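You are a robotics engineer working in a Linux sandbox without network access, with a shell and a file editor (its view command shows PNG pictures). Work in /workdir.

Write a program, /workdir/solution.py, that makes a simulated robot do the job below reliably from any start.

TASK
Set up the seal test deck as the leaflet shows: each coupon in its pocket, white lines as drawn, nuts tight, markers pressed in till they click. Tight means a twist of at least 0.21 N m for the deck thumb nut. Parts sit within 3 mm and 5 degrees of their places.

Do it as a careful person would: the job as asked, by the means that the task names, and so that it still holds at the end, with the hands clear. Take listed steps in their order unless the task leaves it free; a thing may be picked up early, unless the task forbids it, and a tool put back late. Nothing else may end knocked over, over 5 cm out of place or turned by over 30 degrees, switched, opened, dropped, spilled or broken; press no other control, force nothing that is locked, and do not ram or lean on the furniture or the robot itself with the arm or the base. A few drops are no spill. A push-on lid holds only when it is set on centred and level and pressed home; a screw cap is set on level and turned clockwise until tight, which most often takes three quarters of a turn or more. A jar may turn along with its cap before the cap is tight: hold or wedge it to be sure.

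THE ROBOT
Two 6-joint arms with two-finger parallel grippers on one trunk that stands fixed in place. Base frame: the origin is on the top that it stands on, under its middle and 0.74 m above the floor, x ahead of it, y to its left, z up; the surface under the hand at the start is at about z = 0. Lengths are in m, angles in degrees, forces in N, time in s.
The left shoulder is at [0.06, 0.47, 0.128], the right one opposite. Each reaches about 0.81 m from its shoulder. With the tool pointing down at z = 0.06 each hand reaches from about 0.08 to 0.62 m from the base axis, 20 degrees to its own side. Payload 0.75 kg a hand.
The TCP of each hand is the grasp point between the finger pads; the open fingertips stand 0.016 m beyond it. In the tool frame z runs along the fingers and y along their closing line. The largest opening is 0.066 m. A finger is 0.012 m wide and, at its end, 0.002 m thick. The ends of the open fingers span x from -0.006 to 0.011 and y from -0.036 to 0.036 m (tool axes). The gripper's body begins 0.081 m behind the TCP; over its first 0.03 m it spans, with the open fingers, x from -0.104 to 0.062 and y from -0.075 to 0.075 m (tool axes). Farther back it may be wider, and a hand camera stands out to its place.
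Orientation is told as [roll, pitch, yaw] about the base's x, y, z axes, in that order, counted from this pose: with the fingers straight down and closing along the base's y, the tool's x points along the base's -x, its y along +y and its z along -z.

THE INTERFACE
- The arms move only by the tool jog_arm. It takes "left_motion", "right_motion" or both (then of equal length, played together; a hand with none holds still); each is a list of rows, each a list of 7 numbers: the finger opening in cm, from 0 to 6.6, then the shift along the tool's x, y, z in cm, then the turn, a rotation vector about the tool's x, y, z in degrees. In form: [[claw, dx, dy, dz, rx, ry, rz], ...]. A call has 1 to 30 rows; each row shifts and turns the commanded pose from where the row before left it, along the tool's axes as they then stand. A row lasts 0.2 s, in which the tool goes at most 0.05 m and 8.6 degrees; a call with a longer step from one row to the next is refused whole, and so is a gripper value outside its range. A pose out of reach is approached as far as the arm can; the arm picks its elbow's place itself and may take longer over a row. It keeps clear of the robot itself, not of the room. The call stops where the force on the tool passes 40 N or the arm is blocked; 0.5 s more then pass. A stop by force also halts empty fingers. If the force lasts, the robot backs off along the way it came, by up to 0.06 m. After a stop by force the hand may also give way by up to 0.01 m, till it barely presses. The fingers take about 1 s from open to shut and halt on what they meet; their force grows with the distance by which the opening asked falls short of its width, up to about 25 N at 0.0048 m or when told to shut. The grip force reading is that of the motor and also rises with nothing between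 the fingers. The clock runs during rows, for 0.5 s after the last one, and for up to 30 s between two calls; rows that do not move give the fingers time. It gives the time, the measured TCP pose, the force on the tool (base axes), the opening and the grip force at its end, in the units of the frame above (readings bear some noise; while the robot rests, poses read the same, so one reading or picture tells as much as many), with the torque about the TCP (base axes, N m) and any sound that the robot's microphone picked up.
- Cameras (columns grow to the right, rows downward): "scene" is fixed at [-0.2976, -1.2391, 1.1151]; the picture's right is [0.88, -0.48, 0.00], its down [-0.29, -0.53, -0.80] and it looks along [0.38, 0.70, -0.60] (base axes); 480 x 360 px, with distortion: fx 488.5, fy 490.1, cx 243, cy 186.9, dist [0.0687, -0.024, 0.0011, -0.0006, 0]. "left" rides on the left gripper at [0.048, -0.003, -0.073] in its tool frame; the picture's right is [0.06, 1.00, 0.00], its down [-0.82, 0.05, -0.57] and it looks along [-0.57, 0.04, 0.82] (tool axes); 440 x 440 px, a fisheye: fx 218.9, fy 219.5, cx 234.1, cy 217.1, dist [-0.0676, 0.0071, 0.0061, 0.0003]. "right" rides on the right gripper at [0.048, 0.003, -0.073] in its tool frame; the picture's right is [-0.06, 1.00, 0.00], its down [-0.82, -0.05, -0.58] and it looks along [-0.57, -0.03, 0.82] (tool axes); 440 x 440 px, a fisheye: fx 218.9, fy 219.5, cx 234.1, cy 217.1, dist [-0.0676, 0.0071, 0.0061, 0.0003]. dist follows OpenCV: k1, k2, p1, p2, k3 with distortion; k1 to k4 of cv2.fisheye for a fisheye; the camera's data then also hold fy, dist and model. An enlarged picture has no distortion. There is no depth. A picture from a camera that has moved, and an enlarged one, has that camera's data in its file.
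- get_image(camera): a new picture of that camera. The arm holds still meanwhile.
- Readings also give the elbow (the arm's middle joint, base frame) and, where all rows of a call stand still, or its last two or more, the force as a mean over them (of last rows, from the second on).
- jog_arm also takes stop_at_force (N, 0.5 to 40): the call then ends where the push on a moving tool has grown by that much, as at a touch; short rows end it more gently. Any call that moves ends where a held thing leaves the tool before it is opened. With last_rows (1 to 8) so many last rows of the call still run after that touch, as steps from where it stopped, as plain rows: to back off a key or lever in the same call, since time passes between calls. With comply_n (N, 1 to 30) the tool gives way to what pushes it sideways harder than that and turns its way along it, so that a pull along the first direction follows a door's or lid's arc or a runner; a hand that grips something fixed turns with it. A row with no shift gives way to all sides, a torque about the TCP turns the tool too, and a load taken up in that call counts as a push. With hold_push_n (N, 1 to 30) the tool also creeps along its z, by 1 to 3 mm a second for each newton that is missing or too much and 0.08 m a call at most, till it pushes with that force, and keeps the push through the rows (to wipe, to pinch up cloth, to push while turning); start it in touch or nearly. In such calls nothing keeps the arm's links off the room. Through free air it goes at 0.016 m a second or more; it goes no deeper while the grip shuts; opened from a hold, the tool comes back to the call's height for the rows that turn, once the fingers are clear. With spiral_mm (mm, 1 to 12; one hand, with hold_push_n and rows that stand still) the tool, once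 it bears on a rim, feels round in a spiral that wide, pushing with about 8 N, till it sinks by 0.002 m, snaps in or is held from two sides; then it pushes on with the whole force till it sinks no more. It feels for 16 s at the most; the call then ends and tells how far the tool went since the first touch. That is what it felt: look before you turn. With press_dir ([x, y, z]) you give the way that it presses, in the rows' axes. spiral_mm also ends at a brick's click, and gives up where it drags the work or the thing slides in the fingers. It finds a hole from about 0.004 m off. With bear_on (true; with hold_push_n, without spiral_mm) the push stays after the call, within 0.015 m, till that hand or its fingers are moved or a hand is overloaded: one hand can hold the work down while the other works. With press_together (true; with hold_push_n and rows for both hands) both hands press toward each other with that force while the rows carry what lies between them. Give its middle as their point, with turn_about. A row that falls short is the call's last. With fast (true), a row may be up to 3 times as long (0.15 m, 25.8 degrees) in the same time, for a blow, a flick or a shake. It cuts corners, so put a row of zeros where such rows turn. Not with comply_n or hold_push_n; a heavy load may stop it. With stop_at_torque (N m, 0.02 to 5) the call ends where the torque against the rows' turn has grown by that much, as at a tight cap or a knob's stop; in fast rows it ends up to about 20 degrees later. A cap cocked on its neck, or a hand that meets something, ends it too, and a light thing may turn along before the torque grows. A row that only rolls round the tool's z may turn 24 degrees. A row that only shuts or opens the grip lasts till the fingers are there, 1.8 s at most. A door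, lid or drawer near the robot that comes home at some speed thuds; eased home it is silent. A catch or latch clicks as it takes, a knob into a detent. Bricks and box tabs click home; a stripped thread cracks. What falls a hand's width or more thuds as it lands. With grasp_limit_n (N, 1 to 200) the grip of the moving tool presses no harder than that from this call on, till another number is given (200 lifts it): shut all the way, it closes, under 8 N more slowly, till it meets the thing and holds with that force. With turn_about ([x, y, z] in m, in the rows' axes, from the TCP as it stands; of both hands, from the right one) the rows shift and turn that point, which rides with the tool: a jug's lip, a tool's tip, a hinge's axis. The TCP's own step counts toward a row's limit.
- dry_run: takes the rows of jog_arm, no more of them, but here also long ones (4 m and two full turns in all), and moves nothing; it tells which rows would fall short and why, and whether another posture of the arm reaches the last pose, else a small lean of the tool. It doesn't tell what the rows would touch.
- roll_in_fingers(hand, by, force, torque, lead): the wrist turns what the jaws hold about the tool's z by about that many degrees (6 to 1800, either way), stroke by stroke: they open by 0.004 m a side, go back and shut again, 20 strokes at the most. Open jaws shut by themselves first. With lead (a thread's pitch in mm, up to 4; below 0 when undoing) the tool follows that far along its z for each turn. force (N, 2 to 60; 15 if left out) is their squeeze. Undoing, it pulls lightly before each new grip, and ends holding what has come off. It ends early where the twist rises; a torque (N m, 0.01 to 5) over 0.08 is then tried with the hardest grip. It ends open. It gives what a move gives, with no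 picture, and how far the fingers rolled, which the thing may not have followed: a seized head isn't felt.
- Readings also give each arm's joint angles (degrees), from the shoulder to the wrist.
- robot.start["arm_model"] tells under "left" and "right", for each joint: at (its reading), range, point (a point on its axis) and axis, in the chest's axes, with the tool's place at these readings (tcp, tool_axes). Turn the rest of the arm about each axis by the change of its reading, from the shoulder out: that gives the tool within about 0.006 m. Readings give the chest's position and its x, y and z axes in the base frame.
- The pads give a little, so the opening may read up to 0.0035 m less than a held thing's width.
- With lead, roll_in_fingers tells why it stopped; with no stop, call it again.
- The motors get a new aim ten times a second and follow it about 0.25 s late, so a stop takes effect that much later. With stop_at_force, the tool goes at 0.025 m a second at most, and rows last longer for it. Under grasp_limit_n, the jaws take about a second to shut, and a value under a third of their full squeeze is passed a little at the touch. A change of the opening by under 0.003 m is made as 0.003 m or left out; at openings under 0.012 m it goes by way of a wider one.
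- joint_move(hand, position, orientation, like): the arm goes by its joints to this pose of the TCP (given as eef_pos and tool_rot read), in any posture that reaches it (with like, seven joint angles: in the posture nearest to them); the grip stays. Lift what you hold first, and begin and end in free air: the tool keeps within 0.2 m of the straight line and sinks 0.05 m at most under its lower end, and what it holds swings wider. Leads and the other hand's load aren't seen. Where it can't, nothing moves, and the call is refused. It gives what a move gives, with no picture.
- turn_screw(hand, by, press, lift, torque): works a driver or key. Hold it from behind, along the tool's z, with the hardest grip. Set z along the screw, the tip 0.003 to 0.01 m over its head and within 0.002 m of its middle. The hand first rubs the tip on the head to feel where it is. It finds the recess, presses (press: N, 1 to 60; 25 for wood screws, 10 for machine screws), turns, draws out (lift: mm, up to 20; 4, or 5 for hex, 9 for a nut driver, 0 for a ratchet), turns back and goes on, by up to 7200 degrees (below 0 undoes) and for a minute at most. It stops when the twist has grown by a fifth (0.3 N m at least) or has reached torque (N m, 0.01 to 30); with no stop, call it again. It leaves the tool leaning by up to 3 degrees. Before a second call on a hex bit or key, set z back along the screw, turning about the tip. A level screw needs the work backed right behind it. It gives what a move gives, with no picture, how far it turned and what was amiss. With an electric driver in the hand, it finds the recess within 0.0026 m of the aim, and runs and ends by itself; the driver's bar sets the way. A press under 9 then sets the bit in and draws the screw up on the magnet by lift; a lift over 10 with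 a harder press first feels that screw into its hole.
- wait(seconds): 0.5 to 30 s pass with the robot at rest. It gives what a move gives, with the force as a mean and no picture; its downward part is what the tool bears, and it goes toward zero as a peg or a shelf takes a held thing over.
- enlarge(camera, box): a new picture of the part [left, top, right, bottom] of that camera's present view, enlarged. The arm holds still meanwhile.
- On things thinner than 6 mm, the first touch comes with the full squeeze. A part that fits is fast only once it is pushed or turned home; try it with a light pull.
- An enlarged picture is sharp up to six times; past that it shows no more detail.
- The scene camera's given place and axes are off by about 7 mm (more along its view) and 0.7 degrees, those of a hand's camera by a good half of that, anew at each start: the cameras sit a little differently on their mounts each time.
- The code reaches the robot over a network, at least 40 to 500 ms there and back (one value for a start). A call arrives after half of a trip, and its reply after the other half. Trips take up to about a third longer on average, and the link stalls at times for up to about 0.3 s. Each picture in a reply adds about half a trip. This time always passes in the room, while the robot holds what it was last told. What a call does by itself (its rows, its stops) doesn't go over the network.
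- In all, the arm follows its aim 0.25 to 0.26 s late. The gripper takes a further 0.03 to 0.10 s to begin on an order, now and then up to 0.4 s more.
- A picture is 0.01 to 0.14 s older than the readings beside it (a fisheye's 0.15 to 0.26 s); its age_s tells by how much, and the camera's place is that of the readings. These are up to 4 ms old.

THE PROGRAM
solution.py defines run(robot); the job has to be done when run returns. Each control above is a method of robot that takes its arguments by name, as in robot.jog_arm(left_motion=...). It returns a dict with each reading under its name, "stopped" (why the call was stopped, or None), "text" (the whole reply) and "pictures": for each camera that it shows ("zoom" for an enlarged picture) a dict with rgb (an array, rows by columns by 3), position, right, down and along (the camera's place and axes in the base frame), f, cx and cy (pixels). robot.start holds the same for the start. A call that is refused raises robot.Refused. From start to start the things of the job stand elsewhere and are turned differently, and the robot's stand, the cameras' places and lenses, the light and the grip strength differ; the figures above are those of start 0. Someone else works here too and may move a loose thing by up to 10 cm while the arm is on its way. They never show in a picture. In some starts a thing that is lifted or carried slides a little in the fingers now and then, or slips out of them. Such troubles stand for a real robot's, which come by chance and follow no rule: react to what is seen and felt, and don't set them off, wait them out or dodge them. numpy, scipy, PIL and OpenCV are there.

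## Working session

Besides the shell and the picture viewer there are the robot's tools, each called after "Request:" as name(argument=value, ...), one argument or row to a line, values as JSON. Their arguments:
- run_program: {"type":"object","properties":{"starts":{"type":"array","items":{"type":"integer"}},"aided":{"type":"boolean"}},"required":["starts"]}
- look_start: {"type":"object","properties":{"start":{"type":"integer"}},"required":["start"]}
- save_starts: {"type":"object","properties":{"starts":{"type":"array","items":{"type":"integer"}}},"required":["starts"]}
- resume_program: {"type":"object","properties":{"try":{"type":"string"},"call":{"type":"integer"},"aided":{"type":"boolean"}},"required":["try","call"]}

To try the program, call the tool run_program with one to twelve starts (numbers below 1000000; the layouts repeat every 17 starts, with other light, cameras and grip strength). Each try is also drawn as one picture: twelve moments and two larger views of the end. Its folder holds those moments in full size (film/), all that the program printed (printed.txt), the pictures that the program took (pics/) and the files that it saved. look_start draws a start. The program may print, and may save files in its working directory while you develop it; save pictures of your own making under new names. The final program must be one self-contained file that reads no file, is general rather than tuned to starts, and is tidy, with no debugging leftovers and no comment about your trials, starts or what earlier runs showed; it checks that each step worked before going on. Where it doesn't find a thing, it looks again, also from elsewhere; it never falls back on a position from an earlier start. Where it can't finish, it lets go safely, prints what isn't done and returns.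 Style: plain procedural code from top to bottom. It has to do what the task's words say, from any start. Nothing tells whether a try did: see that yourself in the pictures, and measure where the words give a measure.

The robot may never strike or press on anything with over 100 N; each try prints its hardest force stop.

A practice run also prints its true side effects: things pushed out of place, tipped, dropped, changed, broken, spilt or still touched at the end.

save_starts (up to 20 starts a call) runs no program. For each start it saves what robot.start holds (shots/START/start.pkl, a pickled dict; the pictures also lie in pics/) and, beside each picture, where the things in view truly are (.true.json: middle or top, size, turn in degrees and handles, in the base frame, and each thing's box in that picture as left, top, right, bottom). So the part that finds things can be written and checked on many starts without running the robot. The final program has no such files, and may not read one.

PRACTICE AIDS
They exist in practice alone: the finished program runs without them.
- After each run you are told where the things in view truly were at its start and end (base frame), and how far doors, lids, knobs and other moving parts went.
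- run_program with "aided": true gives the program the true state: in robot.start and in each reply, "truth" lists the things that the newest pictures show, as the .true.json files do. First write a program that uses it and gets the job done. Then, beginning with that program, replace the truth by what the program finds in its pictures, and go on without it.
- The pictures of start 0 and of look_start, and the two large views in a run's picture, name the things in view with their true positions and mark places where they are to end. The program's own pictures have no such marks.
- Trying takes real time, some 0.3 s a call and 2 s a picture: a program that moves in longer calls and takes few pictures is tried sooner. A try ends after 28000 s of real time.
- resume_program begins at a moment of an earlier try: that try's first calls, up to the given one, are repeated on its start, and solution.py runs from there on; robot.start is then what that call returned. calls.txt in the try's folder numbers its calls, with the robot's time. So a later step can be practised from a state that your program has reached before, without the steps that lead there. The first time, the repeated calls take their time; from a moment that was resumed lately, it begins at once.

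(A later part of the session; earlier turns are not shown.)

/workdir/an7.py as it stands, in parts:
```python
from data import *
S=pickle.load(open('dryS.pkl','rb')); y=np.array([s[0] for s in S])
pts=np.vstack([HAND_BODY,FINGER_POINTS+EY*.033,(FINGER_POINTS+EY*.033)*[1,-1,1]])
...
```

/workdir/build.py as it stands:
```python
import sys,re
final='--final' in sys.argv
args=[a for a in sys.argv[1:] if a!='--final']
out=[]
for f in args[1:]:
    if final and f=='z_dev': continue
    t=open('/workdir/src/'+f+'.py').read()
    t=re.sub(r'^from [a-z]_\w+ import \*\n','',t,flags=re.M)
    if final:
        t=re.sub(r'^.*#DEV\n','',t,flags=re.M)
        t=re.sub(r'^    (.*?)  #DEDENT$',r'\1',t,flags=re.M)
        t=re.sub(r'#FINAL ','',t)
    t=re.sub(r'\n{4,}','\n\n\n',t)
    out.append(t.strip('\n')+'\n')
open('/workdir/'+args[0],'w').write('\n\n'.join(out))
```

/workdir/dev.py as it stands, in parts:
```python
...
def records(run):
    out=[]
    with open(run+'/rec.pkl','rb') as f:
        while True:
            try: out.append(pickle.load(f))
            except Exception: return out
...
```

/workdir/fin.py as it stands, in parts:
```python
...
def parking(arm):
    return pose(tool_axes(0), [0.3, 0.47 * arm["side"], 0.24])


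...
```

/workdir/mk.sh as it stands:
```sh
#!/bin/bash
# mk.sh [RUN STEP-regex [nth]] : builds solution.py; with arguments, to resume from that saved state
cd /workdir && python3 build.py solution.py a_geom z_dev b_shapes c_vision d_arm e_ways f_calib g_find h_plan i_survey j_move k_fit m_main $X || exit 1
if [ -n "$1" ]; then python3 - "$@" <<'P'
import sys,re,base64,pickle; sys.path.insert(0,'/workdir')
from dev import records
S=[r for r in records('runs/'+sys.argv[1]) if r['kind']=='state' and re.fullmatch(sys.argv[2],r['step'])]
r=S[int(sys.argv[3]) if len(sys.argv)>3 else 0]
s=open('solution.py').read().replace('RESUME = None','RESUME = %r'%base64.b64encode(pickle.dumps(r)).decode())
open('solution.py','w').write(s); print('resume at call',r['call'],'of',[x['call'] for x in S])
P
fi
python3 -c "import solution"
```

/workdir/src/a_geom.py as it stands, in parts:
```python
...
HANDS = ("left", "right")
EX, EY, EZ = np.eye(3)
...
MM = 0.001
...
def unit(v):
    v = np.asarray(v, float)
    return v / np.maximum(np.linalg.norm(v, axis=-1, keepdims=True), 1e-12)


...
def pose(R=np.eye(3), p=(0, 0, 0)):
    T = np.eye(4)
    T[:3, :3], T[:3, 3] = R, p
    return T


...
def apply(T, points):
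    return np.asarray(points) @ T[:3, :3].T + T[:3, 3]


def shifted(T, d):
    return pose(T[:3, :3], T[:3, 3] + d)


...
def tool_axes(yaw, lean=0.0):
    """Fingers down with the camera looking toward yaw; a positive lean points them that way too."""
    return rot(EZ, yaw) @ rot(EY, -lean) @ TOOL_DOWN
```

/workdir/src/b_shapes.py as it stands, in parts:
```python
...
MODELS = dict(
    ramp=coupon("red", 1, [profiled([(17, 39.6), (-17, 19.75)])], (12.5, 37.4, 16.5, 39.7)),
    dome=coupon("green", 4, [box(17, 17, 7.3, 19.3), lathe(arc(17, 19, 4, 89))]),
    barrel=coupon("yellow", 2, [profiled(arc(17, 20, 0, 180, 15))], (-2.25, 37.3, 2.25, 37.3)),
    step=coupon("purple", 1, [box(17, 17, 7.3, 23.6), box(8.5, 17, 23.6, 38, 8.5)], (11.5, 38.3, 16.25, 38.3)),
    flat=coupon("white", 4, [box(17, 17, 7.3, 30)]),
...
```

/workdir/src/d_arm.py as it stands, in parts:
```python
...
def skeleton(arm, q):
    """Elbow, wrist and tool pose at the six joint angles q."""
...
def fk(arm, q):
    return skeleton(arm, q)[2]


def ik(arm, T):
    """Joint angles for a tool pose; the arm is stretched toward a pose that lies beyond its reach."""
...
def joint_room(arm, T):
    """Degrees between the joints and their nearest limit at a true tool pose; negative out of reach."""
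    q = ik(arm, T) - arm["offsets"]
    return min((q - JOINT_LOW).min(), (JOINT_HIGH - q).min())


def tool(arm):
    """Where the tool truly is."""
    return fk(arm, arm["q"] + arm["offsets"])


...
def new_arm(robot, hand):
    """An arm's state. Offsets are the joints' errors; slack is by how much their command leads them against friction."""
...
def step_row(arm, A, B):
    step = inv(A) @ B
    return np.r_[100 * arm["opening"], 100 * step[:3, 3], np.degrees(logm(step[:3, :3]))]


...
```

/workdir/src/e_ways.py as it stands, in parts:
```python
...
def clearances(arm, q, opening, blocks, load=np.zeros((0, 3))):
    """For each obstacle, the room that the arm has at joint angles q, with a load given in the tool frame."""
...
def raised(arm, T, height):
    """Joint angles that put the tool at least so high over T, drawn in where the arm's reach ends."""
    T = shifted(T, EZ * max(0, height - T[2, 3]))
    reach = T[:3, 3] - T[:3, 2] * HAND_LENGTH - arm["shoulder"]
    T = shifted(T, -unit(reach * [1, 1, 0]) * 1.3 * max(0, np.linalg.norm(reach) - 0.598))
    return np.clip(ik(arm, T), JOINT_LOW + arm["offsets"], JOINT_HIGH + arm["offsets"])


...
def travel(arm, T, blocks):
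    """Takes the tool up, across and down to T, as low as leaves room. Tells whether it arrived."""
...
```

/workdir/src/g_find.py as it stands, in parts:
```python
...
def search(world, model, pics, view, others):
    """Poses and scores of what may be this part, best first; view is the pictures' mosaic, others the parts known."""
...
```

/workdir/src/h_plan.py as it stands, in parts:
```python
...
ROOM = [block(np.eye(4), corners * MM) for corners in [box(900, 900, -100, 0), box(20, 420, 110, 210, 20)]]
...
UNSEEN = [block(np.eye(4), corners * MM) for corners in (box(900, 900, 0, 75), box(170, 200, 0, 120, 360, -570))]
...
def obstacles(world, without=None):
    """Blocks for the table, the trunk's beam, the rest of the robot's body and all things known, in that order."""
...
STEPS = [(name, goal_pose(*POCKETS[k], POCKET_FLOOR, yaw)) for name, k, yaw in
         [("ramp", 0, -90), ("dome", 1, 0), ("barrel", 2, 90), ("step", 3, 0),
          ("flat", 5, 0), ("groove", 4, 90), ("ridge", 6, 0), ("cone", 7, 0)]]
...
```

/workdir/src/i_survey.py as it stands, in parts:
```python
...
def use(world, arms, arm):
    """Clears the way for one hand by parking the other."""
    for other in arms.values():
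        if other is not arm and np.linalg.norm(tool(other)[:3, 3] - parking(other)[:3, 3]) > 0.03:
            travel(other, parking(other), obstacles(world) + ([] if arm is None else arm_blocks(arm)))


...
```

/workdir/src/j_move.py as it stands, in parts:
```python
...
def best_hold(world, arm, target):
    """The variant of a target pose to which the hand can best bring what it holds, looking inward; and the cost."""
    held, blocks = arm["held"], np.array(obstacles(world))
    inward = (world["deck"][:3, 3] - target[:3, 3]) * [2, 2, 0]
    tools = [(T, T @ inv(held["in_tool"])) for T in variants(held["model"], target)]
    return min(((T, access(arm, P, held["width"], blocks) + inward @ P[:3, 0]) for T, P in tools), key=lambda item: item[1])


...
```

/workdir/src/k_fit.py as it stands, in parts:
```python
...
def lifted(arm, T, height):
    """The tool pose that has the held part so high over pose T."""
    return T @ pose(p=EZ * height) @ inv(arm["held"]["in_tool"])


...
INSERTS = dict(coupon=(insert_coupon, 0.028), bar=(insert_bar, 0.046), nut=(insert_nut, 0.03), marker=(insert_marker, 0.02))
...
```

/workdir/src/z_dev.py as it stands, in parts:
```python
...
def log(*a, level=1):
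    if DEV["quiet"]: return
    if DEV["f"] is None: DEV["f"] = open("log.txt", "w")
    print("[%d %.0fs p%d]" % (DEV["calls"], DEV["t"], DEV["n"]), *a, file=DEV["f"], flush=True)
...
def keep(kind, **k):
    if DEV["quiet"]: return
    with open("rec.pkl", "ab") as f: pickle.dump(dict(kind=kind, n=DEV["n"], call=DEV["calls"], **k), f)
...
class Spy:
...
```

```bash
cd /workdir && export OMP_NUM_THREADS=1 OPENBLAS_NUM_THREADS=1 && cat > t12.py <<'E'
"""carry heights: replays the first travel of each held part offline"""
from dev import *
from m_main import *
import e_ways, copy
cases=[]
for run in sorted(sum([glob.glob('runs/%s*'%a) for a in sys.argv[1:]],[])):
    R=records(run); C={r['call']:r for r in R if r['kind']=='call'}
    for s in [r for r in R if r['kind']=='state' and r['step'].endswith(' held')]:
        w,arms=s['world'],s['arms']
        for p in w['parts']: p['model']=MODELS[p['name']]
        arm=[a for a in arms.values() if a['held'] is not None][0]
        k=arm['held']['part']; arm['held']['part']=w['parts'][k]; arm['held']['model']=w['parts'][k]['model']
        goal=STEPS[sum(p['done'] for p in w['parts'])][1]
        T,cost=best_hold(w,arm,w['deck']@goal)
        cases.append((run[-2:],s['call'],w,arm,lifted(arm,T,INSERTS[arm['held']['model']['kind']][1])))
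pickle.dump(cases,open('carry.pkl','wb'))
E
python3 t12.py 023 025 027; cat > t13.py <<'E'
from dev import *
from m_main import *
import e_ways
cases=pickle.load(open('carry.pkl','rb'))
got=[]
def fake(arm,way,speed=0.03,**k): got.append(way); return True
e_ways.follow=fake
H=[]
for run,call,w,arm,T in cases:
    got.clear(); blocks=obstacles(w); t0=time.time(); e_ways.travel(arm,T,blocks); dt=time.time()-t0; way=got[0]
    way=np.vstack([np.linspace(a,b,2+int(np.abs(b-a).max()/4)) for a,b in zip(way,way[1:])])
    P=np.array([fk(arm,q)[:3,3] for q in way]); H.append(P[:,2].max())
    if P[:,2].max()>0.15:
        load=apply(arm['held']['in_tool'],arm['held']['model']['edges'][::12,:3]); out=[]
        for h in (0.08,0.12,0.16,0.2):
            a,b=raised(arm,tool(arm),h),raised(arm,T,h)
            c=np.array([clearances(arm,q,arm['width'],blocks,load) for q in np.linspace(a,b,30)])
            i,j=np.unravel_index(c.argmin(),c.shape); out.append('%d@%d:%d'%(j,i,c.min()/MM))
        print(run,call,arm['hand'][0],arm['held']['part']['name'],'top %.3f'%P[:,2].max(),np.round(P[0]/MM),np.round(P[-1]/MM),'turn',np.round(way[-1]-way[0])[[0,3,5]],out,len(blocks),'%.2fs'%dt)
print(len(H),np.percentile(H,[10,50,75,90,95,100]))
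E
python3 t13.py
```

```text
42 78 l ramp top 0.246 [618. 291.  56.] [438.  67.  68.] turn [-33.  12. 189.] ['61@16:-69', '61@10:-52', '61@8:-34', '61@9:-4'] 63 0.04s
42 141 l ramp top 0.227 [547. 288.  56.] [438.  68.  66.] turn [-32.  15. 166.] ['61@14:-55', '61@14:-35', '61@13:-17', '61@5:7'] 63 0.03s
42 318 l cone top 0.254 [435. 357.  63.] [375. -97.  64.] turn [ -37.  -22. -148.] ['60@11:-33', '60@9:-22', '60@9:-10', '60@8:9'] 62 0.04s
42 391 r bar top 0.150 [ 358. -418.   85.] [407. -18. 109.] turn [ 41.   6. 133.] ['47@18:-2', '47@19:22', '21@0:54', '17@0:67'] 63 0.03s
42 808 l marker top 0.169 [558. 406.  55.] [453. 135.  65.] turn [-32. -47. 177.] ['60@16:3', '60@22:14', '60@21:24', '60@16:39'] 62 0.07s
43 84 l ramp top 0.164 [434. 403.  64.] [418.  75.  67.] turn [-38.   0. -85.] ['61@20:6', '61@20:19', '61@19:32', '61@19:49'] 63 0.03s
43 245 r ridge top 0.282 [  78. -184.   57.] [349. -48.  66.] turn [-13.  -4.  28.] ['1@0:-7', '1@0:-7', '1@0:-2', '1@0:3'] 63 0.01s
43 272 l cone top 0.171 [432. 232.  61.] [349. -92.  64.] turn [ -33.    2. -110.] ['32@12:-5', '60@6:9', '60@5:27', '60@4:44'] 62 0.03s
43 299 r bar top 0.167 [ 359. -401.   88.] [382. -14. 110.] turn [ 42.  -0. 132.] ['32@29:14', '32@29:24', '61@18:55', '61@18:84'] 63 0.06s
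43 528 r nut top 0.286 [197. -61.  56.] [ 383. -155.   89.] turn [ -27.    0. -178.] ['50@19:6', '5@0:15', '5@0:15', '5@0:15'] 63 0.01s
43 663 l marker top 0.244 [489. 286.  54.] [435. 138.  70.] turn [ -9. -51. 151.] ['60@10:-25', '60@10:-23', '60@9:-9', '60@9:5'] 62 0.05s
43 715 r marker top 0.299 [194.  57.  49.] [ 321. -150.   59.] turn [  9. -89.  48.] ['0@14:4', '2@19:11', '2@19:12', '2@19:13'] 62 0.02s
44 144 l dome top 0.286 [202. -30.  55.] [430. 115.  67.] turn [ 30.   1. 121.] ['2@0:15', '2@0:15', '2@0:15', '2@0:15'] 62 0.01s
44 268 l groove top 0.286 [203. -29.  52.] [362. 172.  67.] turn [ 30.  -1. 120.] ['42@27:12', '5@0:14', '5@0:14', '5@0:14'] 62 0.01s
44 328 l cone top 0.199 [481. 384.  62.] [362.   5.  67.] turn [ -45.   -0. -236.] ['60@11:-10', '60@11:2', '60@11:16', '60@10:42'] 62 0.07s
44 368 r bar top 0.198 [ 267. -365.   81.] [388.  89. 113.] turn [ 31. -25. -66.] ['21@0:0', '21@0:7', '21@0:19', '5@29:34'] 63 0.02s
44 392 r bar top 0.165 [ 166. -179.   67.] [396.  84. 107.] turn [ -7. -12.  14.] ['32@29:14', '32@29:27', '2@0:30', '2@0:30'] 63 0.04s
44 430 l nut top 0.235 [589. 459.  56.] [396. 230.  87.] turn [-34.  -0. -93.] ['61@12:-19', '61@11:-12', '61@10:-3', '61@11:6'] 63 0.03s
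44 602 r nut top 0.285 [199. -41.  54.] [396. -53.  88.] turn [ -21.    0. -156.] ['2@0:18', '2@0:18', '2@0:18', '2@0:18'] 63 0.01s
45 84 l ramp top 0.199 [496. 402.  64.] [414.  77.  68.] turn [-39.   0. -33.] ['61@16:-13', '61@15:-2', '61@14:10', '61@14:31'] 63 0.02s
45 179 r step top 0.174 [ 471. -320.   61.] [ 413. -100.   67.] turn [ 26.  -0. 177.] ['60@13:0', '60@13:14', '60@13:27', '60@13:43'] 62 0.04s
45 279 l cone top 0.173 [482. 313.  63.] [345. -92.  66.] turn [-48.  10. -81.] ['60@9:-10', '60@9:1', '60@9:21', '60@8:42'] 62 0.02s
45 307 r bar top 0.160 [ 371. -408.   86.] [377. -12. 110.] turn [ 44.   0. 133.] ['32@29:14', '32@29:24', '61@18:60', '21@0:85'] 63 0.05s
45 503 r nut top 0.287 [199. -66.  56.] [ 380. -153.   88.] turn [ -26.    0. -177.] ['50@19:7', '5@0:20', '5@0:20', '5@0:20'] 63 0.01s
45 689 r marker top 0.281 [195.  60.  51.] [ 317. -149.   59.] turn [  9. -89.  47.] ['0@14:5', '2@19:8', '2@20:9', '2@20:10'] 62 0.02s
46 99 l ramp top 0.300 [172. 148.  58.] [437.  77.  68.] turn [24.  1. -3.] ['4@0:22', '4@0:22', '4@0:22', '4@0:22'] 63 0.01s
46 292 r bar top 0.155 [ 348. -425.   89.] [394. -10. 110.] turn [ 44.   4. 140.] ['50@16:-5', '50@17:21', '21@0:45', '17@0:58'] 63 0.04s
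46 668 r marker top 0.295 [226.  59.  45.] [ 315. -140.   60.] turn [ 11. -89.  31.] ['0@15:-1', '2@20:13', '2@21:14', '2@21:16'] 62 0.07s
47 301 r bar top 0.297 [ 381. -461.   91.] [376. -13. 115.] turn [ 56. -17. -27.] ['61@14:-29', '61@14:-20', '61@14:-6', '61@13:3'] 63 0.03s
47 686 r nut top 0.285 [199. -63.  54.] [ 375. -156.   88.] turn [-26.  -0. -83.] ['50@19:7', '2@0:18', '2@0:18', '2@0:18'] 63 0.01s
47 878 r marker top 0.280 [195.  61.  50.] [ 311. -146.   60.] turn [ 10. -87.  49.] ['0@14:3', '2@20:7', '2@20:8', '2@20:9'] 62 0.02s
48 95 l ramp top 0.294 [170. 130.  54.] [414.  80.  67.] turn [24.  1. -8.] ['4@0:21', '4@0:21', '4@0:21', '4@0:21'] 63 0.01s
48 216 l flat top 0.229 [520. 297.  58.] [351.  16.  66.] turn [-38.   3.  90.] ['61@8:-19', '61@8:-11', '61@7:0', '61@7:13'] 63 0.02s
48 275 r ridge top 0.155 [ 478. -268.   63.] [349. -39.  67.] turn [  30.    1. -125.] ['40@18:3', '61@7:16', '61@7:30', '61@7:45'] 63 0.03s
48 301 l cone top 0.299 [606. 282.  49.] [351. -96.  67.] turn [-41.  -8.  20.] ['60@9:-64', '60@8:-51', '60@8:-43', '60@7:-34'] 62 0.02s
48 331 r bar top 0.164 [ 191. -268.   71.] [383. -14. 110.] turn [ -2.  -0. 176.] ['50@6:11', '32@29:24', '11@2:39', '2@17:36'] 63 0.04s
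48 558 r nut top 0.286 [200. -63.  55.] [ 387. -155.   87.] turn [ -27.   -0. -163.] ['50@19:7', '2@0:19', '2@0:19', '2@0:19'] 63 0.01s
48 761 r marker top 0.295 [196.  55.  44.] [ 323. -150.   60.] turn [  9. -90.  47.] ['0@14:3', '2@19:12', '2@19:13', '2@20:14'] 62 0.03s
49 273 l cone top 0.170 [485. 313.  59.] [348. -86.  65.] turn [ -45.    2. -107.] ['32@17:-5', '60@12:9', '60@12:28', '60@5:47'] 62 0.03s
49 498 r nut top 0.286 [201. -62.  55.] [ 381. -150.   88.] turn [ -26.   -0. -175.] ['50@19:7', '5@0:19', '5@0:19', '5@0:19'] 63 0.01s
49 650 l marker top 0.231 [535. 368.  41.] [441. 142.  63.] turn [-17. -45. 157.] ['60@19:-10', '60@18:-8', '60@17:0', '60@17:15'] 62 0.10s
49 700 r marker top 0.298 [192.  59.  47.] [ 317. -143.   59.] turn [  9. -88.  47.] ['0@14:3', '2@19:9', '2@19:9', '2@20:11'] 62 0.02s
50 88 l ramp top 0.225 [596. 306.  54.] [432.  82.  66.] turn [ -29.    0. -282.] ['61@14:-50', '61@14:-36', '61@14:-14', '61@7:17'] 63 0.06s
50 117 r dome top 0.156 [ 374. -341.   63.] [433.  15.  65.] turn [ 29.   8. 121.] ['44@10:2', '60@14:17', '60@14:32', '60@14:58'] 62 0.04s
50 296 r bar top 0.151 [ 367. -414.   87.] [400. -11. 110.] turn [ 42.   5. 134.] ['50@16:-5', '47@18:21', '21@0:48', '61@18:70'] 63 0.04s
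50 551 r nut top 0.285 [224. -66.  54.] [ 403. -151.   88.] turn [-25.  -0. -26.] ['50@19:7', '2@0:23', '2@0:23', '2@0:23'] 63 0.01s
50 748 l marker top 0.159 [460. 338.  48.] [450. 143.  63.] turn [-16. -42. 144.] ['60@18:8', '60@17:19', '60@17:30', '60@17:42'] 62 0.06s
51 373 r bar top 0.167 [ 359. -413.   87.] [383. -16. 110.] turn [ 44.   0. 131.] ['32@29:14', '32@29:24', '21@0:57', '17@0:74'] 63 0.05s
51 662 r nut top 0.292 [202. -63.  61.] [ 391. -156.   87.] turn [-27.  -0. -90.] ['50@19:7', '2@0:20', '2@0:20', '2@0:20'] 63 0.01s
51 856 r marker top 0.311 [170. 145.  42.] [ 337. -165.   64.] turn [ -40.   19. -214.] ['50@26:5', '2@0:13', '2@0:13', '2@0:13'] 62 0.01s
52 83 l ramp top 0.245 [560. 353.  55.] [437. 126.  66.] turn [-29.   0.  65.] ['61@11:-31', '61@10:-22', '61@9:-12', '61@5:-1'] 63 0.02s
52 205 l flat top 0.244 [632. 407.  53.] [367.  70.  67.] turn [-46.  -0.  92.] ['61@11:-59', '61@11:-42', '61@10:-25', '61@9:-3'] 63 0.03s
52 307 l cone top 0.156 [255. 403.  67.] [360. -41.  67.] turn [ -34.  -12. -169.] ['47@28:7', '47@29:46', '47@29:83', '14@0:105'] 62 0.06s
52 339 r bar top 0.214 [ 327. -388.   87.] [390.  40. 115.] turn [ 33.  -4. -64.] ['61@13:-16', '61@12:-5', '61@12:8', '61@12:30'] 63 0.02s
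52 953 l marker top 0.280 [351. 479.  50.] [329. -95.  64.] turn [ -67.   45. -106.] ['59@17:-6', '59@18:8', '4@29:15', '4@29:15'] 62 0.14s
53 83 l ramp top 0.179 [485. 368.  64.] [415.  72.  67.] turn [ -34.   -1. -236.] ['61@16:-1', '61@16:12', '61@15:25', '61@15:42'] 63 0.08s
53 284 l cone top 0.190 [525. 267.  59.] [332. -98.  67.] turn [-37. -14.  51.] ['60@7:-21', '60@6:-9', '60@6:6', '60@6:40'] 62 0.02s
53 313 r bar top 0.165 [ 362. -410.   89.] [373. -17. 110.] turn [ 44.  -0. 139.] ['32@29:14', '32@29:24', '21@0:63', '17@0:80'] 63 0.05s
53 580 r nut top 0.288 [200. -63.  58.] [ 361. -157.   89.] turn [ -25.   -0. -170.] ['50@18:6', '5@0:20', '5@0:20', '5@0:20'] 63 0.01s
53 829 r marker top 0.299 [194.  63.  49.] [ 298. -146.   59.] turn [ 11. -85.  51.] ['2@21:-1', '2@21:-1', '2@21:0', '2@22:0'] 62 0.03s
54 84 l ramp top 0.206 [584. 308.  55.] [394.  64.  66.] turn [-34.   1. -77.] ['61@13:-20', '61@12:-12', '61@9:-2', '61@10:23'] 63 0.03s
54 290 r bar top 0.165 [ 334. -420.   89.] [361. -22. 110.] turn [ 46.   0. 136.] ['9@0:13', '32@29:24', '17@0:45', '17@0:54'] 63 0.05s
54 512 r nut top 0.287 [196. -62.  57.] [ 361. -163.   88.] turn [ -26.    0. -177.] ['50@18:6', '5@0:15', '5@0:15', '5@0:15'] 63 0.01s
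54 707 r marker top 0.282 [196. -61.  52.] [ 297. -157.   59.] turn [ 11. -68. 100.] ['5@17:3', '5@17:3', '2@17:2', '2@16:0'] 62 0.02s
55 360 l cone top 0.227 [513. 261.  57.] [353. -84.  65.] turn [-43.  12. -36.] ['60@8:-28', '60@7:-18', '60@6:-4', '60@6:13'] 62 0.02s
55 392 r bar top 0.151 [ 365. -405.   88.] [385.  -5. 110.] turn [ 42.   4. 131.] ['50@15:-6', '47@18:20', '61@19:51', '61@18:67'] 63 0.03s
55 617 r nut top 0.290 [197. -65.  59.] [ 389. -143.   87.] turn [ -26.   -0. -178.] ['50@20:8', '5@0:18', '5@0:18', '5@0:18'] 63 0.01s
55 823 r marker top 0.297 [197.  60.  46.] [ 325. -140.   59.] turn [  9. -89.  46.] ['0@14:4', '2@19:14', '2@19:15', '2@19:16'] 62 0.03s
56 83 l ramp top 0.223 [619. 314.  53.] [426.  72.  67.] turn [ -36.   12. -184.] ['61@16:-33', '61@15:-28', '61@15:-15', '61@14:18'] 63 0.05s
56 223 r groove top 0.211 [ 441. -362.   61.] [358.  59.  66.] turn [ 44.   6. 119.] ['60@14:-14', '60@13:-6', '60@12:5', '60@12:24'] 62 0.04s
56 283 l cone top 0.230 [488. 248.  59.] [371. -98.  64.] turn [-41.  13. -75.] ['60@9:-22', '60@8:-10', '60@7:0', '60@7:19'] 62 0.02s
56 315 r bar top 0.152 [ 357. -426.   88.] [399. -20. 110.] turn [ 43.   6. 131.] ['47@18:-2', '47@19:21', '61@21:40', '61@20:52'] 63 0.04s
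57 222 r groove top 0.177 [ 464. -394.   63.] [354.  32.  67.] turn [  43.   14. -163.] ['60@12:0', '60@12:12', '60@12:25', '60@12:49'] 62 0.05s
57 307 r cone top 0.289 [208.  10.  57.] [ 348. -139.   66.] turn [ -24.    0. -112.] ['47@26:4', '2@0:20', '2@0:20', '2@0:20'] 62 0.01s
57 337 r bar top 0.155 [ 368. -457.   87.] [385. -60. 110.] turn [ 49.  -0. 141.] ['50@15:13', '32@29:24', '17@0:61', '17@0:69'] 63 0.05s
57 545 r nut top 0.287 [198. -62.  57.] [ 380. -201.   88.] turn [ -31.    0. -179.] ['50@18:7', '5@0:17', '5@0:17', '5@0:17'] 63 0.01s
57 687 l marker top 0.164 [388. 178.  54.] [444.  90.  71.] turn [  26. -104.   46.] ['18@21:-8', '54@22:-3', '54@19:25', '54@18:61'] 62 0.04s
57 744 r marker top 0.299 [196.  58.  48.] [ 317. -192.   58.] turn [  7. -89.  50.] ['0@14:7', '5@19:13', '2@19:14', '5@20:15'] 62 0.03s
58 80 l ramp top 0.196 [477. 426.  63.] [420. 124.  67.] turn [-38.  -0.  30.] ['61@12:-8', '61@12:4', '61@12:18', '61@11:35'] 63 0.02s
58 111 r dome top 0.151 [ 384. -283.   60.] [420.  60.  64.] turn [ 27.  10. 111.] ['44@10:-5', '60@14:19', '60@13:30', '60@12:53'] 62 0.03s
58 320 r bar top 0.161 [ 399. -363.   90.] [386.  38. 109.] turn [ 41.   4. 119.] ['37@20:-8', '50@15:-2', '21@0:38', '21@0:71'] 63 0.04s
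58 507 r nut top 0.288 [200. -63.  55.] [ 387. -101.   88.] turn [ -22.   -0. -172.] ['50@20:12', '5@0:19', '5@0:19', '5@0:19'] 63 0.01s
58 710 r marker top 0.294 [200. 147.  44.] [323. -96.  59.] turn [  0. -68. -26.] ['4@18:3', '4@18:6', '2@19:8', '4@2:10'] 62 0.02s
59 83 l ramp top 0.227 [617. 290.  57.] [438.  67.  67.] turn [-33.  12. 188.] ['61@16:-68', '61@10:-51', '61@8:-34', '61@9:-3'] 63 0.04s
59 261 l cone top 0.194 [432. 367.  63.] [375. -96.  64.] turn [-54.   9. -87.] ['60@13:-15', '60@13:-1', '60@12:9', '60@12:34'] 62 0.04s
59 672 l marker top 0.165 [553. 406.  51.] [454. 133.  64.] turn [-31. -48. 177.] ['60@22:4', '60@22:15', '60@21:24', '60@16:44'] 62 0.08s
60 255 r ridge top 0.282 [  78. -184.   57.] [348. -47.  66.] turn [-13.  -4.  27.] ['1@0:-7', '1@0:-7', '1@0:-2', '1@0:4'] 63 0.02s
60 316 r ridge top 0.282 [  75. -188.   56.] [348. -47.  66.] turn [-13.  -5.  28.] ['1@0:-10', '1@0:-10', '1@0:-5', '1@0:2'] 63 0.02s
60 344 l cone top 0.172 [432. 230.  62.] [349. -93.  66.] turn [ -33.    2. -111.] ['32@13:-8', '60@6:8', '60@5:25', '60@4:42'] 62 0.03s
60 378 r bar top 0.167 [ 360. -400.   89.] [382. -14. 111.] turn [ 42.  -0. 132.] ['32@29:14', '32@29:23', '61@18:54', '61@18:83'] 63 0.05s
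60 677 r nut top 0.286 [199. -62.  55.] [ 383. -154.   88.] turn [-27.   1. -87.] ['50@19:7', '2@0:17', '2@0:17', '2@0:17'] 63 0.01s
60 877 l marker top 0.239 [482. 288.  48.] [435. 139.  63.] turn [ -9. -53. 152.] ['60@10:-22', '60@10:-20', '60@9:-10', '60@9:3'] 62 0.05s
60 927 r marker top 0.296 [195.  58.  45.] [ 320. -149.   59.] turn [  9. -89.  47.] ['0@14:4', '2@19:11', '2@19:12', '2@20:13'] 62 0.03s
61 137 l dome top 0.285 [201. -27.  55.] [429. 114.  66.] turn [ 30.   1. 120.] ['2@0:14', '2@0:14', '2@0:14', '2@0:14'] 62 0.01s
61 292 l groove top 0.289 [203. -32.  56.] [362. 172.  67.] turn [ 30.  -1. 120.] ['42@27:12', '2@0:12', '2@0:12', '2@0:12'] 62 0.01s
61 354 l groove top 0.286 [201. -28.  52.] [362. 172.  68.] turn [ 30.  -1. 119.] ['42@27:10', '2@0:12', '2@0:12', '2@0:12'] 62 0.01s
61 410 l cone top 0.198 [479. 381.  61.] [361.   4.  67.] turn [ -45.   -0. -236.] ['60@11:-9', '60@11:3', '60@11:18', '60@10:43'] 62 0.06s
61 441 r bar top 0.198 [ 266. -365.   80.] [388.  88. 113.] turn [ 30. -25. -66.] ['15@0:1', '21@0:9', '21@0:23', '5@29:34'] 63 0.02s
61 485 l nut top 0.213 [587. 459.  53.] [396. 231.  86.] turn [-34.   1.  70.] ['61@10:-35', '61@10:-27', '61@10:-13', '61@9:25'] 63 0.03s
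61 756 r nut top 0.286 [199. -43.  55.] [395. -55.  88.] turn [ -21.   -0. -156.] ['2@0:17', '2@0:17', '2@0:17', '2@0:17'] 63 0.01s
61 1026 r marker top 0.296 [220.  56.  46.] [331. -48.  59.] turn [ 14. -86.  39.] ['0@15:1', '5@29:13', '5@29:12', '5@29:12'] 62 0.14s
62 181 r step top 0.157 [ 471. -322.   64.] [414. -99.  66.] turn [ 26.   0. 177.] ['60@13:1', '60@13:15', '60@13:28', '60@13:44'] 62 0.04s
62 330 r bar top 0.163 [ 373. -408.   88.] [378. -12. 110.] turn [ 44.   0. 133.] ['32@29:14', '32@29:24', '61@18:61', '21@0:85'] 63 0.05s
62 727 r nut top 0.290 [201. -61.  60.] [ 381. -152.   87.] turn [ -26.    0. -177.] ['50@19:7', '5@0:19', '5@0:19', '5@0:19'] 63 0.01s
62 943 r marker top 0.298 [197.  60.  48.] [ 317. -149.   58.] turn [ 10. -89.  47.] ['0@14:5', '2@20:9', '2@20:9', '2@20:11'] 62 0.02s
283 [0.1071 0.1316 0.1918 0.286  0.2944 0.3114]
```

```bash
cd /workdir && export OMP_NUM_THREADS=1 OPENBLAS_NUM_THREADS=1 && python3 - <<'E'
from dev import *
import collections,re
for f in ('dry.pkl','dryS.pkl'):
    d=pickle.load(open(f,'rb')); print(f,type(d),len(d)); x=d[0] if isinstance(d,list) else list(d.items())[0]; print(str(x)[:700])
c=collections.Counter()
for run in glob.glob('runs/02[1-7]*'):
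    for r in records(run):
        if r['kind']=='call' and r['name']=='dry_run': c[re.sub(r'[\d.]+','N',r['reply']['text'])[:330]]+=1
for k,v in c.most_common(6): print(v,k)
E
grep -l "dry.pkl\|dryS.pkl" *.py old/*/*.py 2>/dev/null; grep -n "dry_run" runs/009_start18/solution.py | head; W=330 ./lg 027_start57 280 292
```

```text
dry.pkl <class 'list'> 850
('left', array([[  0.5539, -23.4084, 111.7488,  -1.5292,  93.436 ,  -0.9376],
       [ -7.9314, -21.187 , 115.7326,  -4.7627,  90.4192,  22.8669],
       [-16.4167, -18.9656, 119.7164,  -7.9962,  87.4024,  46.6715],
       [-24.902 , -16.7442, 123.7002, -11.2297,  84.3856,  70.4761],
       [-33.3874, -14.5228, 127.684 , -14.4632,  81.3689,  94.2806],
       [-41.8727, -12.3014, 131.6678, -17.6967,  78.3521, 118.0852],
       [-50.358 , -10.08  , 135.6516, -20.9302,  75.3353, 141.8897]]), [], 'every row is in reach')
dryS.pkl <class 'list'> 2075
(False, 1, array([0.0561, 0.4735, 0.4339]), array([0.2507, 0.299 , 0.2868]), array([[ 0.8147,  0.4117, -0.4084,  0.1692],
       [ 0.4373, -0.8987, -0.0337,  0.2923],
       [-0.3809, -0.1511, -0.9122,  0.1046],
       [ 0.    ,  0.    ,  0.    ,  1.    ]]), array([-41.8727, -12.3014, 131.6678, -17.6967,  78.3521, 118.0852]))
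423 every row is in reach
7 left hand would fall short: row N, N, N (row N: the arm would meet the robot's body; short by N m and N degrees; no clear posture reaches the last pose from here; it does with the tool turned by [-N, N, -N] degrees about the base axes)
4 left hand would fall short: row N, N, N (row N: joint N at its end (N is at the shoulder); short by N m and N degrees; another posture of the arm reaches the last pose)
1 right hand would fall short: row N, N, N (row N: the arm would meet the robot's body; short by N m and N degrees; no clear posture reaches the last pose from here; it does with the tool turned by [N, N, N] degrees about the base axes)
1 right hand would fall short: row N, N, N (row N: the arm would meet the robot's body; short by N m and N degrees; no clear posture reaches the last pose from here; it does with the tool turned by [-N, N, N] degrees about the base axes)
1 left hand would fall short: row N, N, N (row N: the arm would meet the robot's body; short by N m and N degrees; no clear posture reaches the last pose from here; it does with the tool turned by [N, N, N] degrees about the base axes)
an5.py
an6.py
an7.py
112:                if name != "dry_run" and remarks(reply): log("   >", name, remarks(reply))
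818:                r = robot.dry_run(**{h + "_motion": [[float(x) for x in step_row(arm, A, B)] for A, B in zip(way, way[1:])]})
[280 456s p78] shut 0.0327
[285 467s p80] hold 0.64 [0.4 0.3 0.1] [ 0.1 16.8 0. ] w 0.0327 [(0.34), (0.3), (0.31), (0.28), (0.64), (0.3), (0.37)]
[286 468s p80] > jog_arm ["left hand out of reach, approached as far as the arm can: row 4 (row 4: the arm would meet the robot's body; short by 0.003 m and 3.0 degrees)"]
[286 468s p80] stop left None ["left hand out of reach, approached as far as the arm can: row 4 (row 4: the arm would meet the robot's body; short by 0.003 m and 3.0 degrees)"]
[287 470s p80] set down [3.7 2.6 2.5] [ 0.6 -2.8 3.3]
[289 472s p80] > jog_arm ["left hand out of reach, approached as far as the arm can: row 1 (row 1: the arm would meet the robot's body; short by 0.009 m and 0.0 degrees)"]
[289 472s p80] stop left None ["left hand out of reach, approached as far as the arm can: row 1 (row 1: the arm would meet the robot's body; short by 0.009 m and 0.0 degrees)"]
[290 474s p80] === cone right final 1.1 lean 6 grasp 76
[291 475s p80] > jog_arm ["left hand out of reach, approached as far as the arm can: row 4 (row 4: the arm would meet the robot's body; short by 0.005 m and 0.0 degrees)"]
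[291 475s p80] stop left None ["left hand out of reach, approached as far as the arm can: row 4 (row 4: the arm would meet the robot's body; short by 0.005 m and 0.0 degrees)"]
```

```bash
cd /workdir && cat an7.py; sed -n 805,830p runs/009_start18/solution.py; python3 - <<'E'
import pickle
s=pickle.load(open('/workdir/shots/0/start.pkl','rb'))
print([k for k in s]); print({k:(v if k not in('left','right') else '...') for k,v in s['arm_model'].items()})
E
```

```text
from data import *
S=pickle.load(open('dryS.pkl','rb')); y=np.array([s[0] for s in S])
pts=np.vstack([HAND_BODY,FINGER_POINTS+EY*.033,(FINGER_POINTS+EY*.033)*[1,-1,1]])
P=np.array([apply(s[4],pts)*[1,s[1],1] for s in S]).astype(np.float32)
rs=np.linalg.norm(P[:,:,:2]-[0.06,0.47],axis=2); rp=np.linalg.norm(P[:,:,:2],axis=2)
def room(p):
    x0,z0,z1,r1,h1,r2,r3,h3=p
    beam=np.maximum(np.maximum(P[...,0]-x0,P[...,1]-0.47),np.maximum(z0-P[...,2],P[...,2]-z1))
    sh=np.maximum(rs-r1,P[...,2]-h1); base=np.maximum(rs-r3,P[...,2]-h3)
    return np.minimum(np.minimum(beam,sh),np.minimum(rp-r2,base)).min(1)
def loss(p):
    d=room(p); return np.mean(1/(1+np.exp(np.where(y,-d,d)/0.004)))
from scipy.optimize import minimize
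best=None
for p0 in ([.05,.0,.2,.085,.3,.1,.11,.05],[.04,.08,.18,.08,.2,.12,.1,.1],[.05,0,.1,.09,.4,.1,.13,.03]):
    r=minimize(loss,p0,method='Powell',options=dict(maxfev=500,xtol=1e-3,direc=np.eye(8)*0.02)); d=room(r.x)
    print(np.round(r.x,3),round(r.fun,3),'missed',(y&(d>0)).sum(),'false',(~y&(d<0)).sum(),'missed>10mm',(y&(d>0.01)).sum(),'>20',(y&(d>0.02)).sum(),'false<-10',(~y&(d<-0.01)).sum())
for i in np.nonzero(y&(d>0.012))[0][:25]: print(np.round(d[i],3),np.round(S[i][4][:3,3],3),np.round(S[i][5]))
                keep("mark", what="close", thing=t)
                enlarge(arm, look(arm), c + box(28, 28, -20, 20) * MM)
        travel(arm, parking(arm), blocks)
        settle(arm, parking(arm))
        for k in range(25):
            while True:
                p = [rng.uniform(0.05, 0.15), rng.uniform(0.08, 0.38) * arm["side"], rng.uniform(0.016, 0.05)] if k % 2 else [rng.uniform(0.13, 0.26), rng.uniform(0.33, 0.55) * arm["side"], rng.uniform(0.016, 0.05)]
                T = pose(tool_axes(rng.uniform(-180, 180), rng.uniform(-45, 45) * (rng.random() < 0.7)), p)
                q = ik(arm, T)
                x = apply(T, HAND_BODY)
                if joint_room(arm, T) > -5 and x[:, 0].min() > 0.01 and np.linalg.norm(x[:, :2] - arm["shoulder"][:2], axis=1).min() > 0.05: break
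            way = [fk(arm, x) for x in np.linspace(arm["q"], q, 7)]
            try:
                r = robot.dry_run(**{h + "_motion": [[float(x) for x in step_row(arm, A, B)] for A, B in zip(way, way[1:])]})
                keep("dry", hand=h, q=q, T=T, way=np.linspace(arm["q"], q, 7), text=r["text"])
            except robot.Refused as e: log("refused", e)
    log("wall", time.time() - DEV["t0"])
def iter_rec():
    with open("rec.pkl", "rb") as f:
        while True:
            try: yield pickle.load(f)
            except EOFError: return
['stopped', 'text', 't', 'left_eef_pos', 'left_tool_rot', 'left_wrist_force', 'left_moment', 'left_gripper_width', 'left_gripper_force', 'left_joint angles', 'left_elbow', 'right_eef_pos', 'right_tool_rot', 'right_wrist_force', 'right_moment', 'right_gripper_width', 'right_gripper_force', 'right_joint angles', 'right_elbow', 'chest position', 'chest axes', 'pictures', 'arm_model']
{'left': '...', 'right': '...'}
```

```bash
cd /workdir && export OMP_NUM_THREADS=1 OPENBLAS_NUM_THREADS=1 && cat > src/x_try.py <<'E'
def run(robot):
    robot = Spy(robot)
    arms = {hand: new_arm(robot, hand) for hand in HANDS}
    rng = np.random.default_rng(3)
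    for arm in arms.values():
        travel(arm, parking(arm), ROOM + UNSEEN)
    for h, arm in arms.items():
        for k in range(450):
            while True:
                a, r = np.radians(rng.uniform(-70, 90)) * arm["side"], rng.uniform(0.05, 0.16)
                p = [r * np.cos(a), r * np.sin(a), rng.uniform(0.012, 0.05)]
                if k % 3 == 0:
                    p = [rng.uniform(0.0, 0.1), rng.uniform(0.1, 0.36) * arm["side"], rng.uniform(0.012, 0.04)]
                T = pose(tool_axes(rng.uniform(-180, 180), rng.uniform(-58, 58)), p)
                B = shifted(T, [0.16, 0, 0.03])
                out = unit([p[0], p[1], 0]) if k % 3 else EX
                if min(joint_room(arm, T), joint_room(arm, B)) > 4 and T[:3, 2] @ out < 0.1 and abs(ik(arm, T) - ik(arm, B)).max() < 70: break
            way = list(np.linspace(arm["q"], ik(arm, B), 8)) + [ik(arm, shifted(T, np.array([0.16, 0, 0.03]) * s)) for s in np.linspace(1, 0, 17)[1:]]
            poses = [fk(arm, x) for x in way]
            arm["opening"] = float(rng.choice([0.02, 0.04, 0.066]))
            try:
                r = robot.dry_run(**{h + "_motion": [[float(x) for x in step_row(arm, A, B)] for A, B in zip(poses, poses[1:])]})
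                keep("dry", hand=h, way=np.array(way), text=r["text"], opening=arm["opening"])
            except robot.Refused as e: log("refused", e)
E
X=x_try ./mk.sh
```

```text
(no output)
```

Request:
run_program(
  starts=[0],
  aided=true,
)

```text
start 0: the program ran to its end; ended at 199 s after 902 calls; force stops 0; side effects: none; picture: runs/028_start0/film.png
truly, at the start (base frame, m): deck plate middle [0.38, -0.016, 0.021], turned -87.0 degrees; ramp coupon middle [0.318, 0.436, 0.025], turned -94.0 degrees; dome coupon middle [0.365, -0.339, 0.026], turned -90.0 degrees; barrel coupon middle [0.36, 0.289, 0.027], turned -90.0 degrees; step coupon middle [0.382, -0.252, 0.027], turned 75.0 degrees; groove coupon middle [0.3, -0.257, 0.026], turned 101.0 degrees; flat coupon middle [0.439, 0.325, 0.023], turned -32.0 degrees; ridge coupon middle [0.228, -0.269, 0.027], turned 170.0 degrees; cone coupon middle [0.291, 0.198, 0.027], turned 152.0 degrees; clamp bar middle [0.356, -0.414, 0.043], turned 0.0 degrees; deck thumb nut middle [0.551, 0.285, 0.014], turned 168.0 degrees; tracking marker middle [0.248, 0.367, 0.016], turned -156.0 degrees; deck thumb nut middle [0.187, 0.185, 0.014], turned -32.0 degrees; tracking marker middle [0.478, 0.386, 0.016], turned -50.0 degrees; coupon board middle [0.37, 0.299, 0.011], turned -90.0 degrees; deck leaflet middle [0.618, -0.002, 0.133], turned -88.0 degrees
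truly, at the end (base frame, m): deck plate middle [0.38, -0.016, 0.021], turned -87.0 degrees; ramp coupon middle [0.318, 0.436, 0.025], turned -94.0 degrees; dome coupon middle [0.365, -0.339, 0.026], turned -90.0 degrees; barrel coupon middle [0.36, 0.289, 0.027], turned -90.0 degrees; step coupon middle [0.382, -0.252, 0.027], turned 75.0 degrees; groove coupon middle [0.3, -0.257, 0.026], turned 101.0 degrees; flat coupon middle [0.439, 0.325, 0.023], turned -32.0 degrees; ridge coupon middle [0.228, -0.269, 0.027], turned 170.0 degrees; cone coupon middle [0.291, 0.198, 0.027], turned 152.0 degrees; clamp bar middle [0.356, -0.414, 0.043], turned 0.0 degrees; deck thumb nut middle [0.551, 0.285, 0.014], turned 168.0 degrees; tracking marker middle [0.248, 0.367, 0.016], turned -156.0 degrees; deck thumb nut middle [0.187, 0.185, 0.014], turned -32.0 degrees; tracking marker middle [0.478, 0.386, 0.016], turned -50.0 degrees; yellow hose plug middle [0.282, 0.492, 0.015], turned -178.0 degrees; red hose plug middle [0.316, 0.492, 0.015], turned 0.0 degrees
```

```bash
cd /workdir && export OMP_NUM_THREADS=1 OPENBLAS_NUM_THREADS=1 && ./mk.sh && cat > an9.py <<'E'
from dev import *
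from m_main import *
import re,collections
R=[r for r in records('runs/028_start0') if r['kind']=='dry']
print(collections.Counter(re.sub(r'[\d.]+(, [\d.]+)*','N',r['text'])[:110] for r in R).most_common(6))
S=[]
for r in R:
    arm=dict(shoulder=np.array([0.06,0.47*(1 if r['hand']=='left' else -1),0.128]))
    m=re.search(r'\(row (\d+): ([^;]*); short by ([\d.]+)',r['text'])
    if m and 'body' not in m.group(2): continue
    rows=re.search(r'fall short: row (\d+)',r['text'])
    k=int(rows.group(1)) if rows else 99
    if k<9: continue
    for i in ([23] if k==99 else [k-1,k]):
        e,w,T=skeleton(arm,r['way'][i]); S.append((i==k,1 if r['hand']=='left' else -1,e,w,T,r['opening']))
pickle.dump(S,open('dryT.pkl','wb'))
print(len(S),sum(s[0] for s in S)); print([r['text'] for r in R if 'body' in r['text']][:2])
import matplotlib; matplotlib.use('Agg'); import matplotlib.pyplot as plt
E
sed -i '$d' an9.py; cat >> an9.py <<'E'
im=np.full((900,700,3),255,np.uint8)
def px(p): return (int(150+p[0]*1800),int(700-p[1]*1800))
for bad,side,e,w,T,o in S: cv2.circle(im,px(T[:3,3]*[1,side,1]),3,(0,0,255) if bad else (0,160,0),-1)
for r in (0.05,0.08,0.118): cv2.circle(im,px([0,0]),int(r*1800),(0,0,0),1)
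cv2.imwrite('v/a.png',im)
E
python3 an9.py
```

```text
[("right hand would fall short: row N (row N: the arm would meet the robot's body; short by N m and N degrees; no", 343), ("left hand would fall short: row N (row N: the arm would meet the robot's body; short by N m and N degrees; no ", 337), ('every row is in reach', 220)]
1454 617
["left hand would fall short: row 21, 22, 23 (row 21: the arm would meet the robot's body; short by 0.006 m and 0.0 degrees; no clear posture reaches the last pose from here; it does with the tool turned by [-7.0, 13.0, -5.0] degrees about the base axes)", "left hand would fall short: row 17, 18, 19, 20, 21, 22, 23 (row 17: the arm would meet the robot's body; short by 0.013 m and 0.0 degrees; no clear posture reaches the last pose from here; it does with the tool turned by [-9.0, 29.0, 2.0] degrees about the base axes)"]
```

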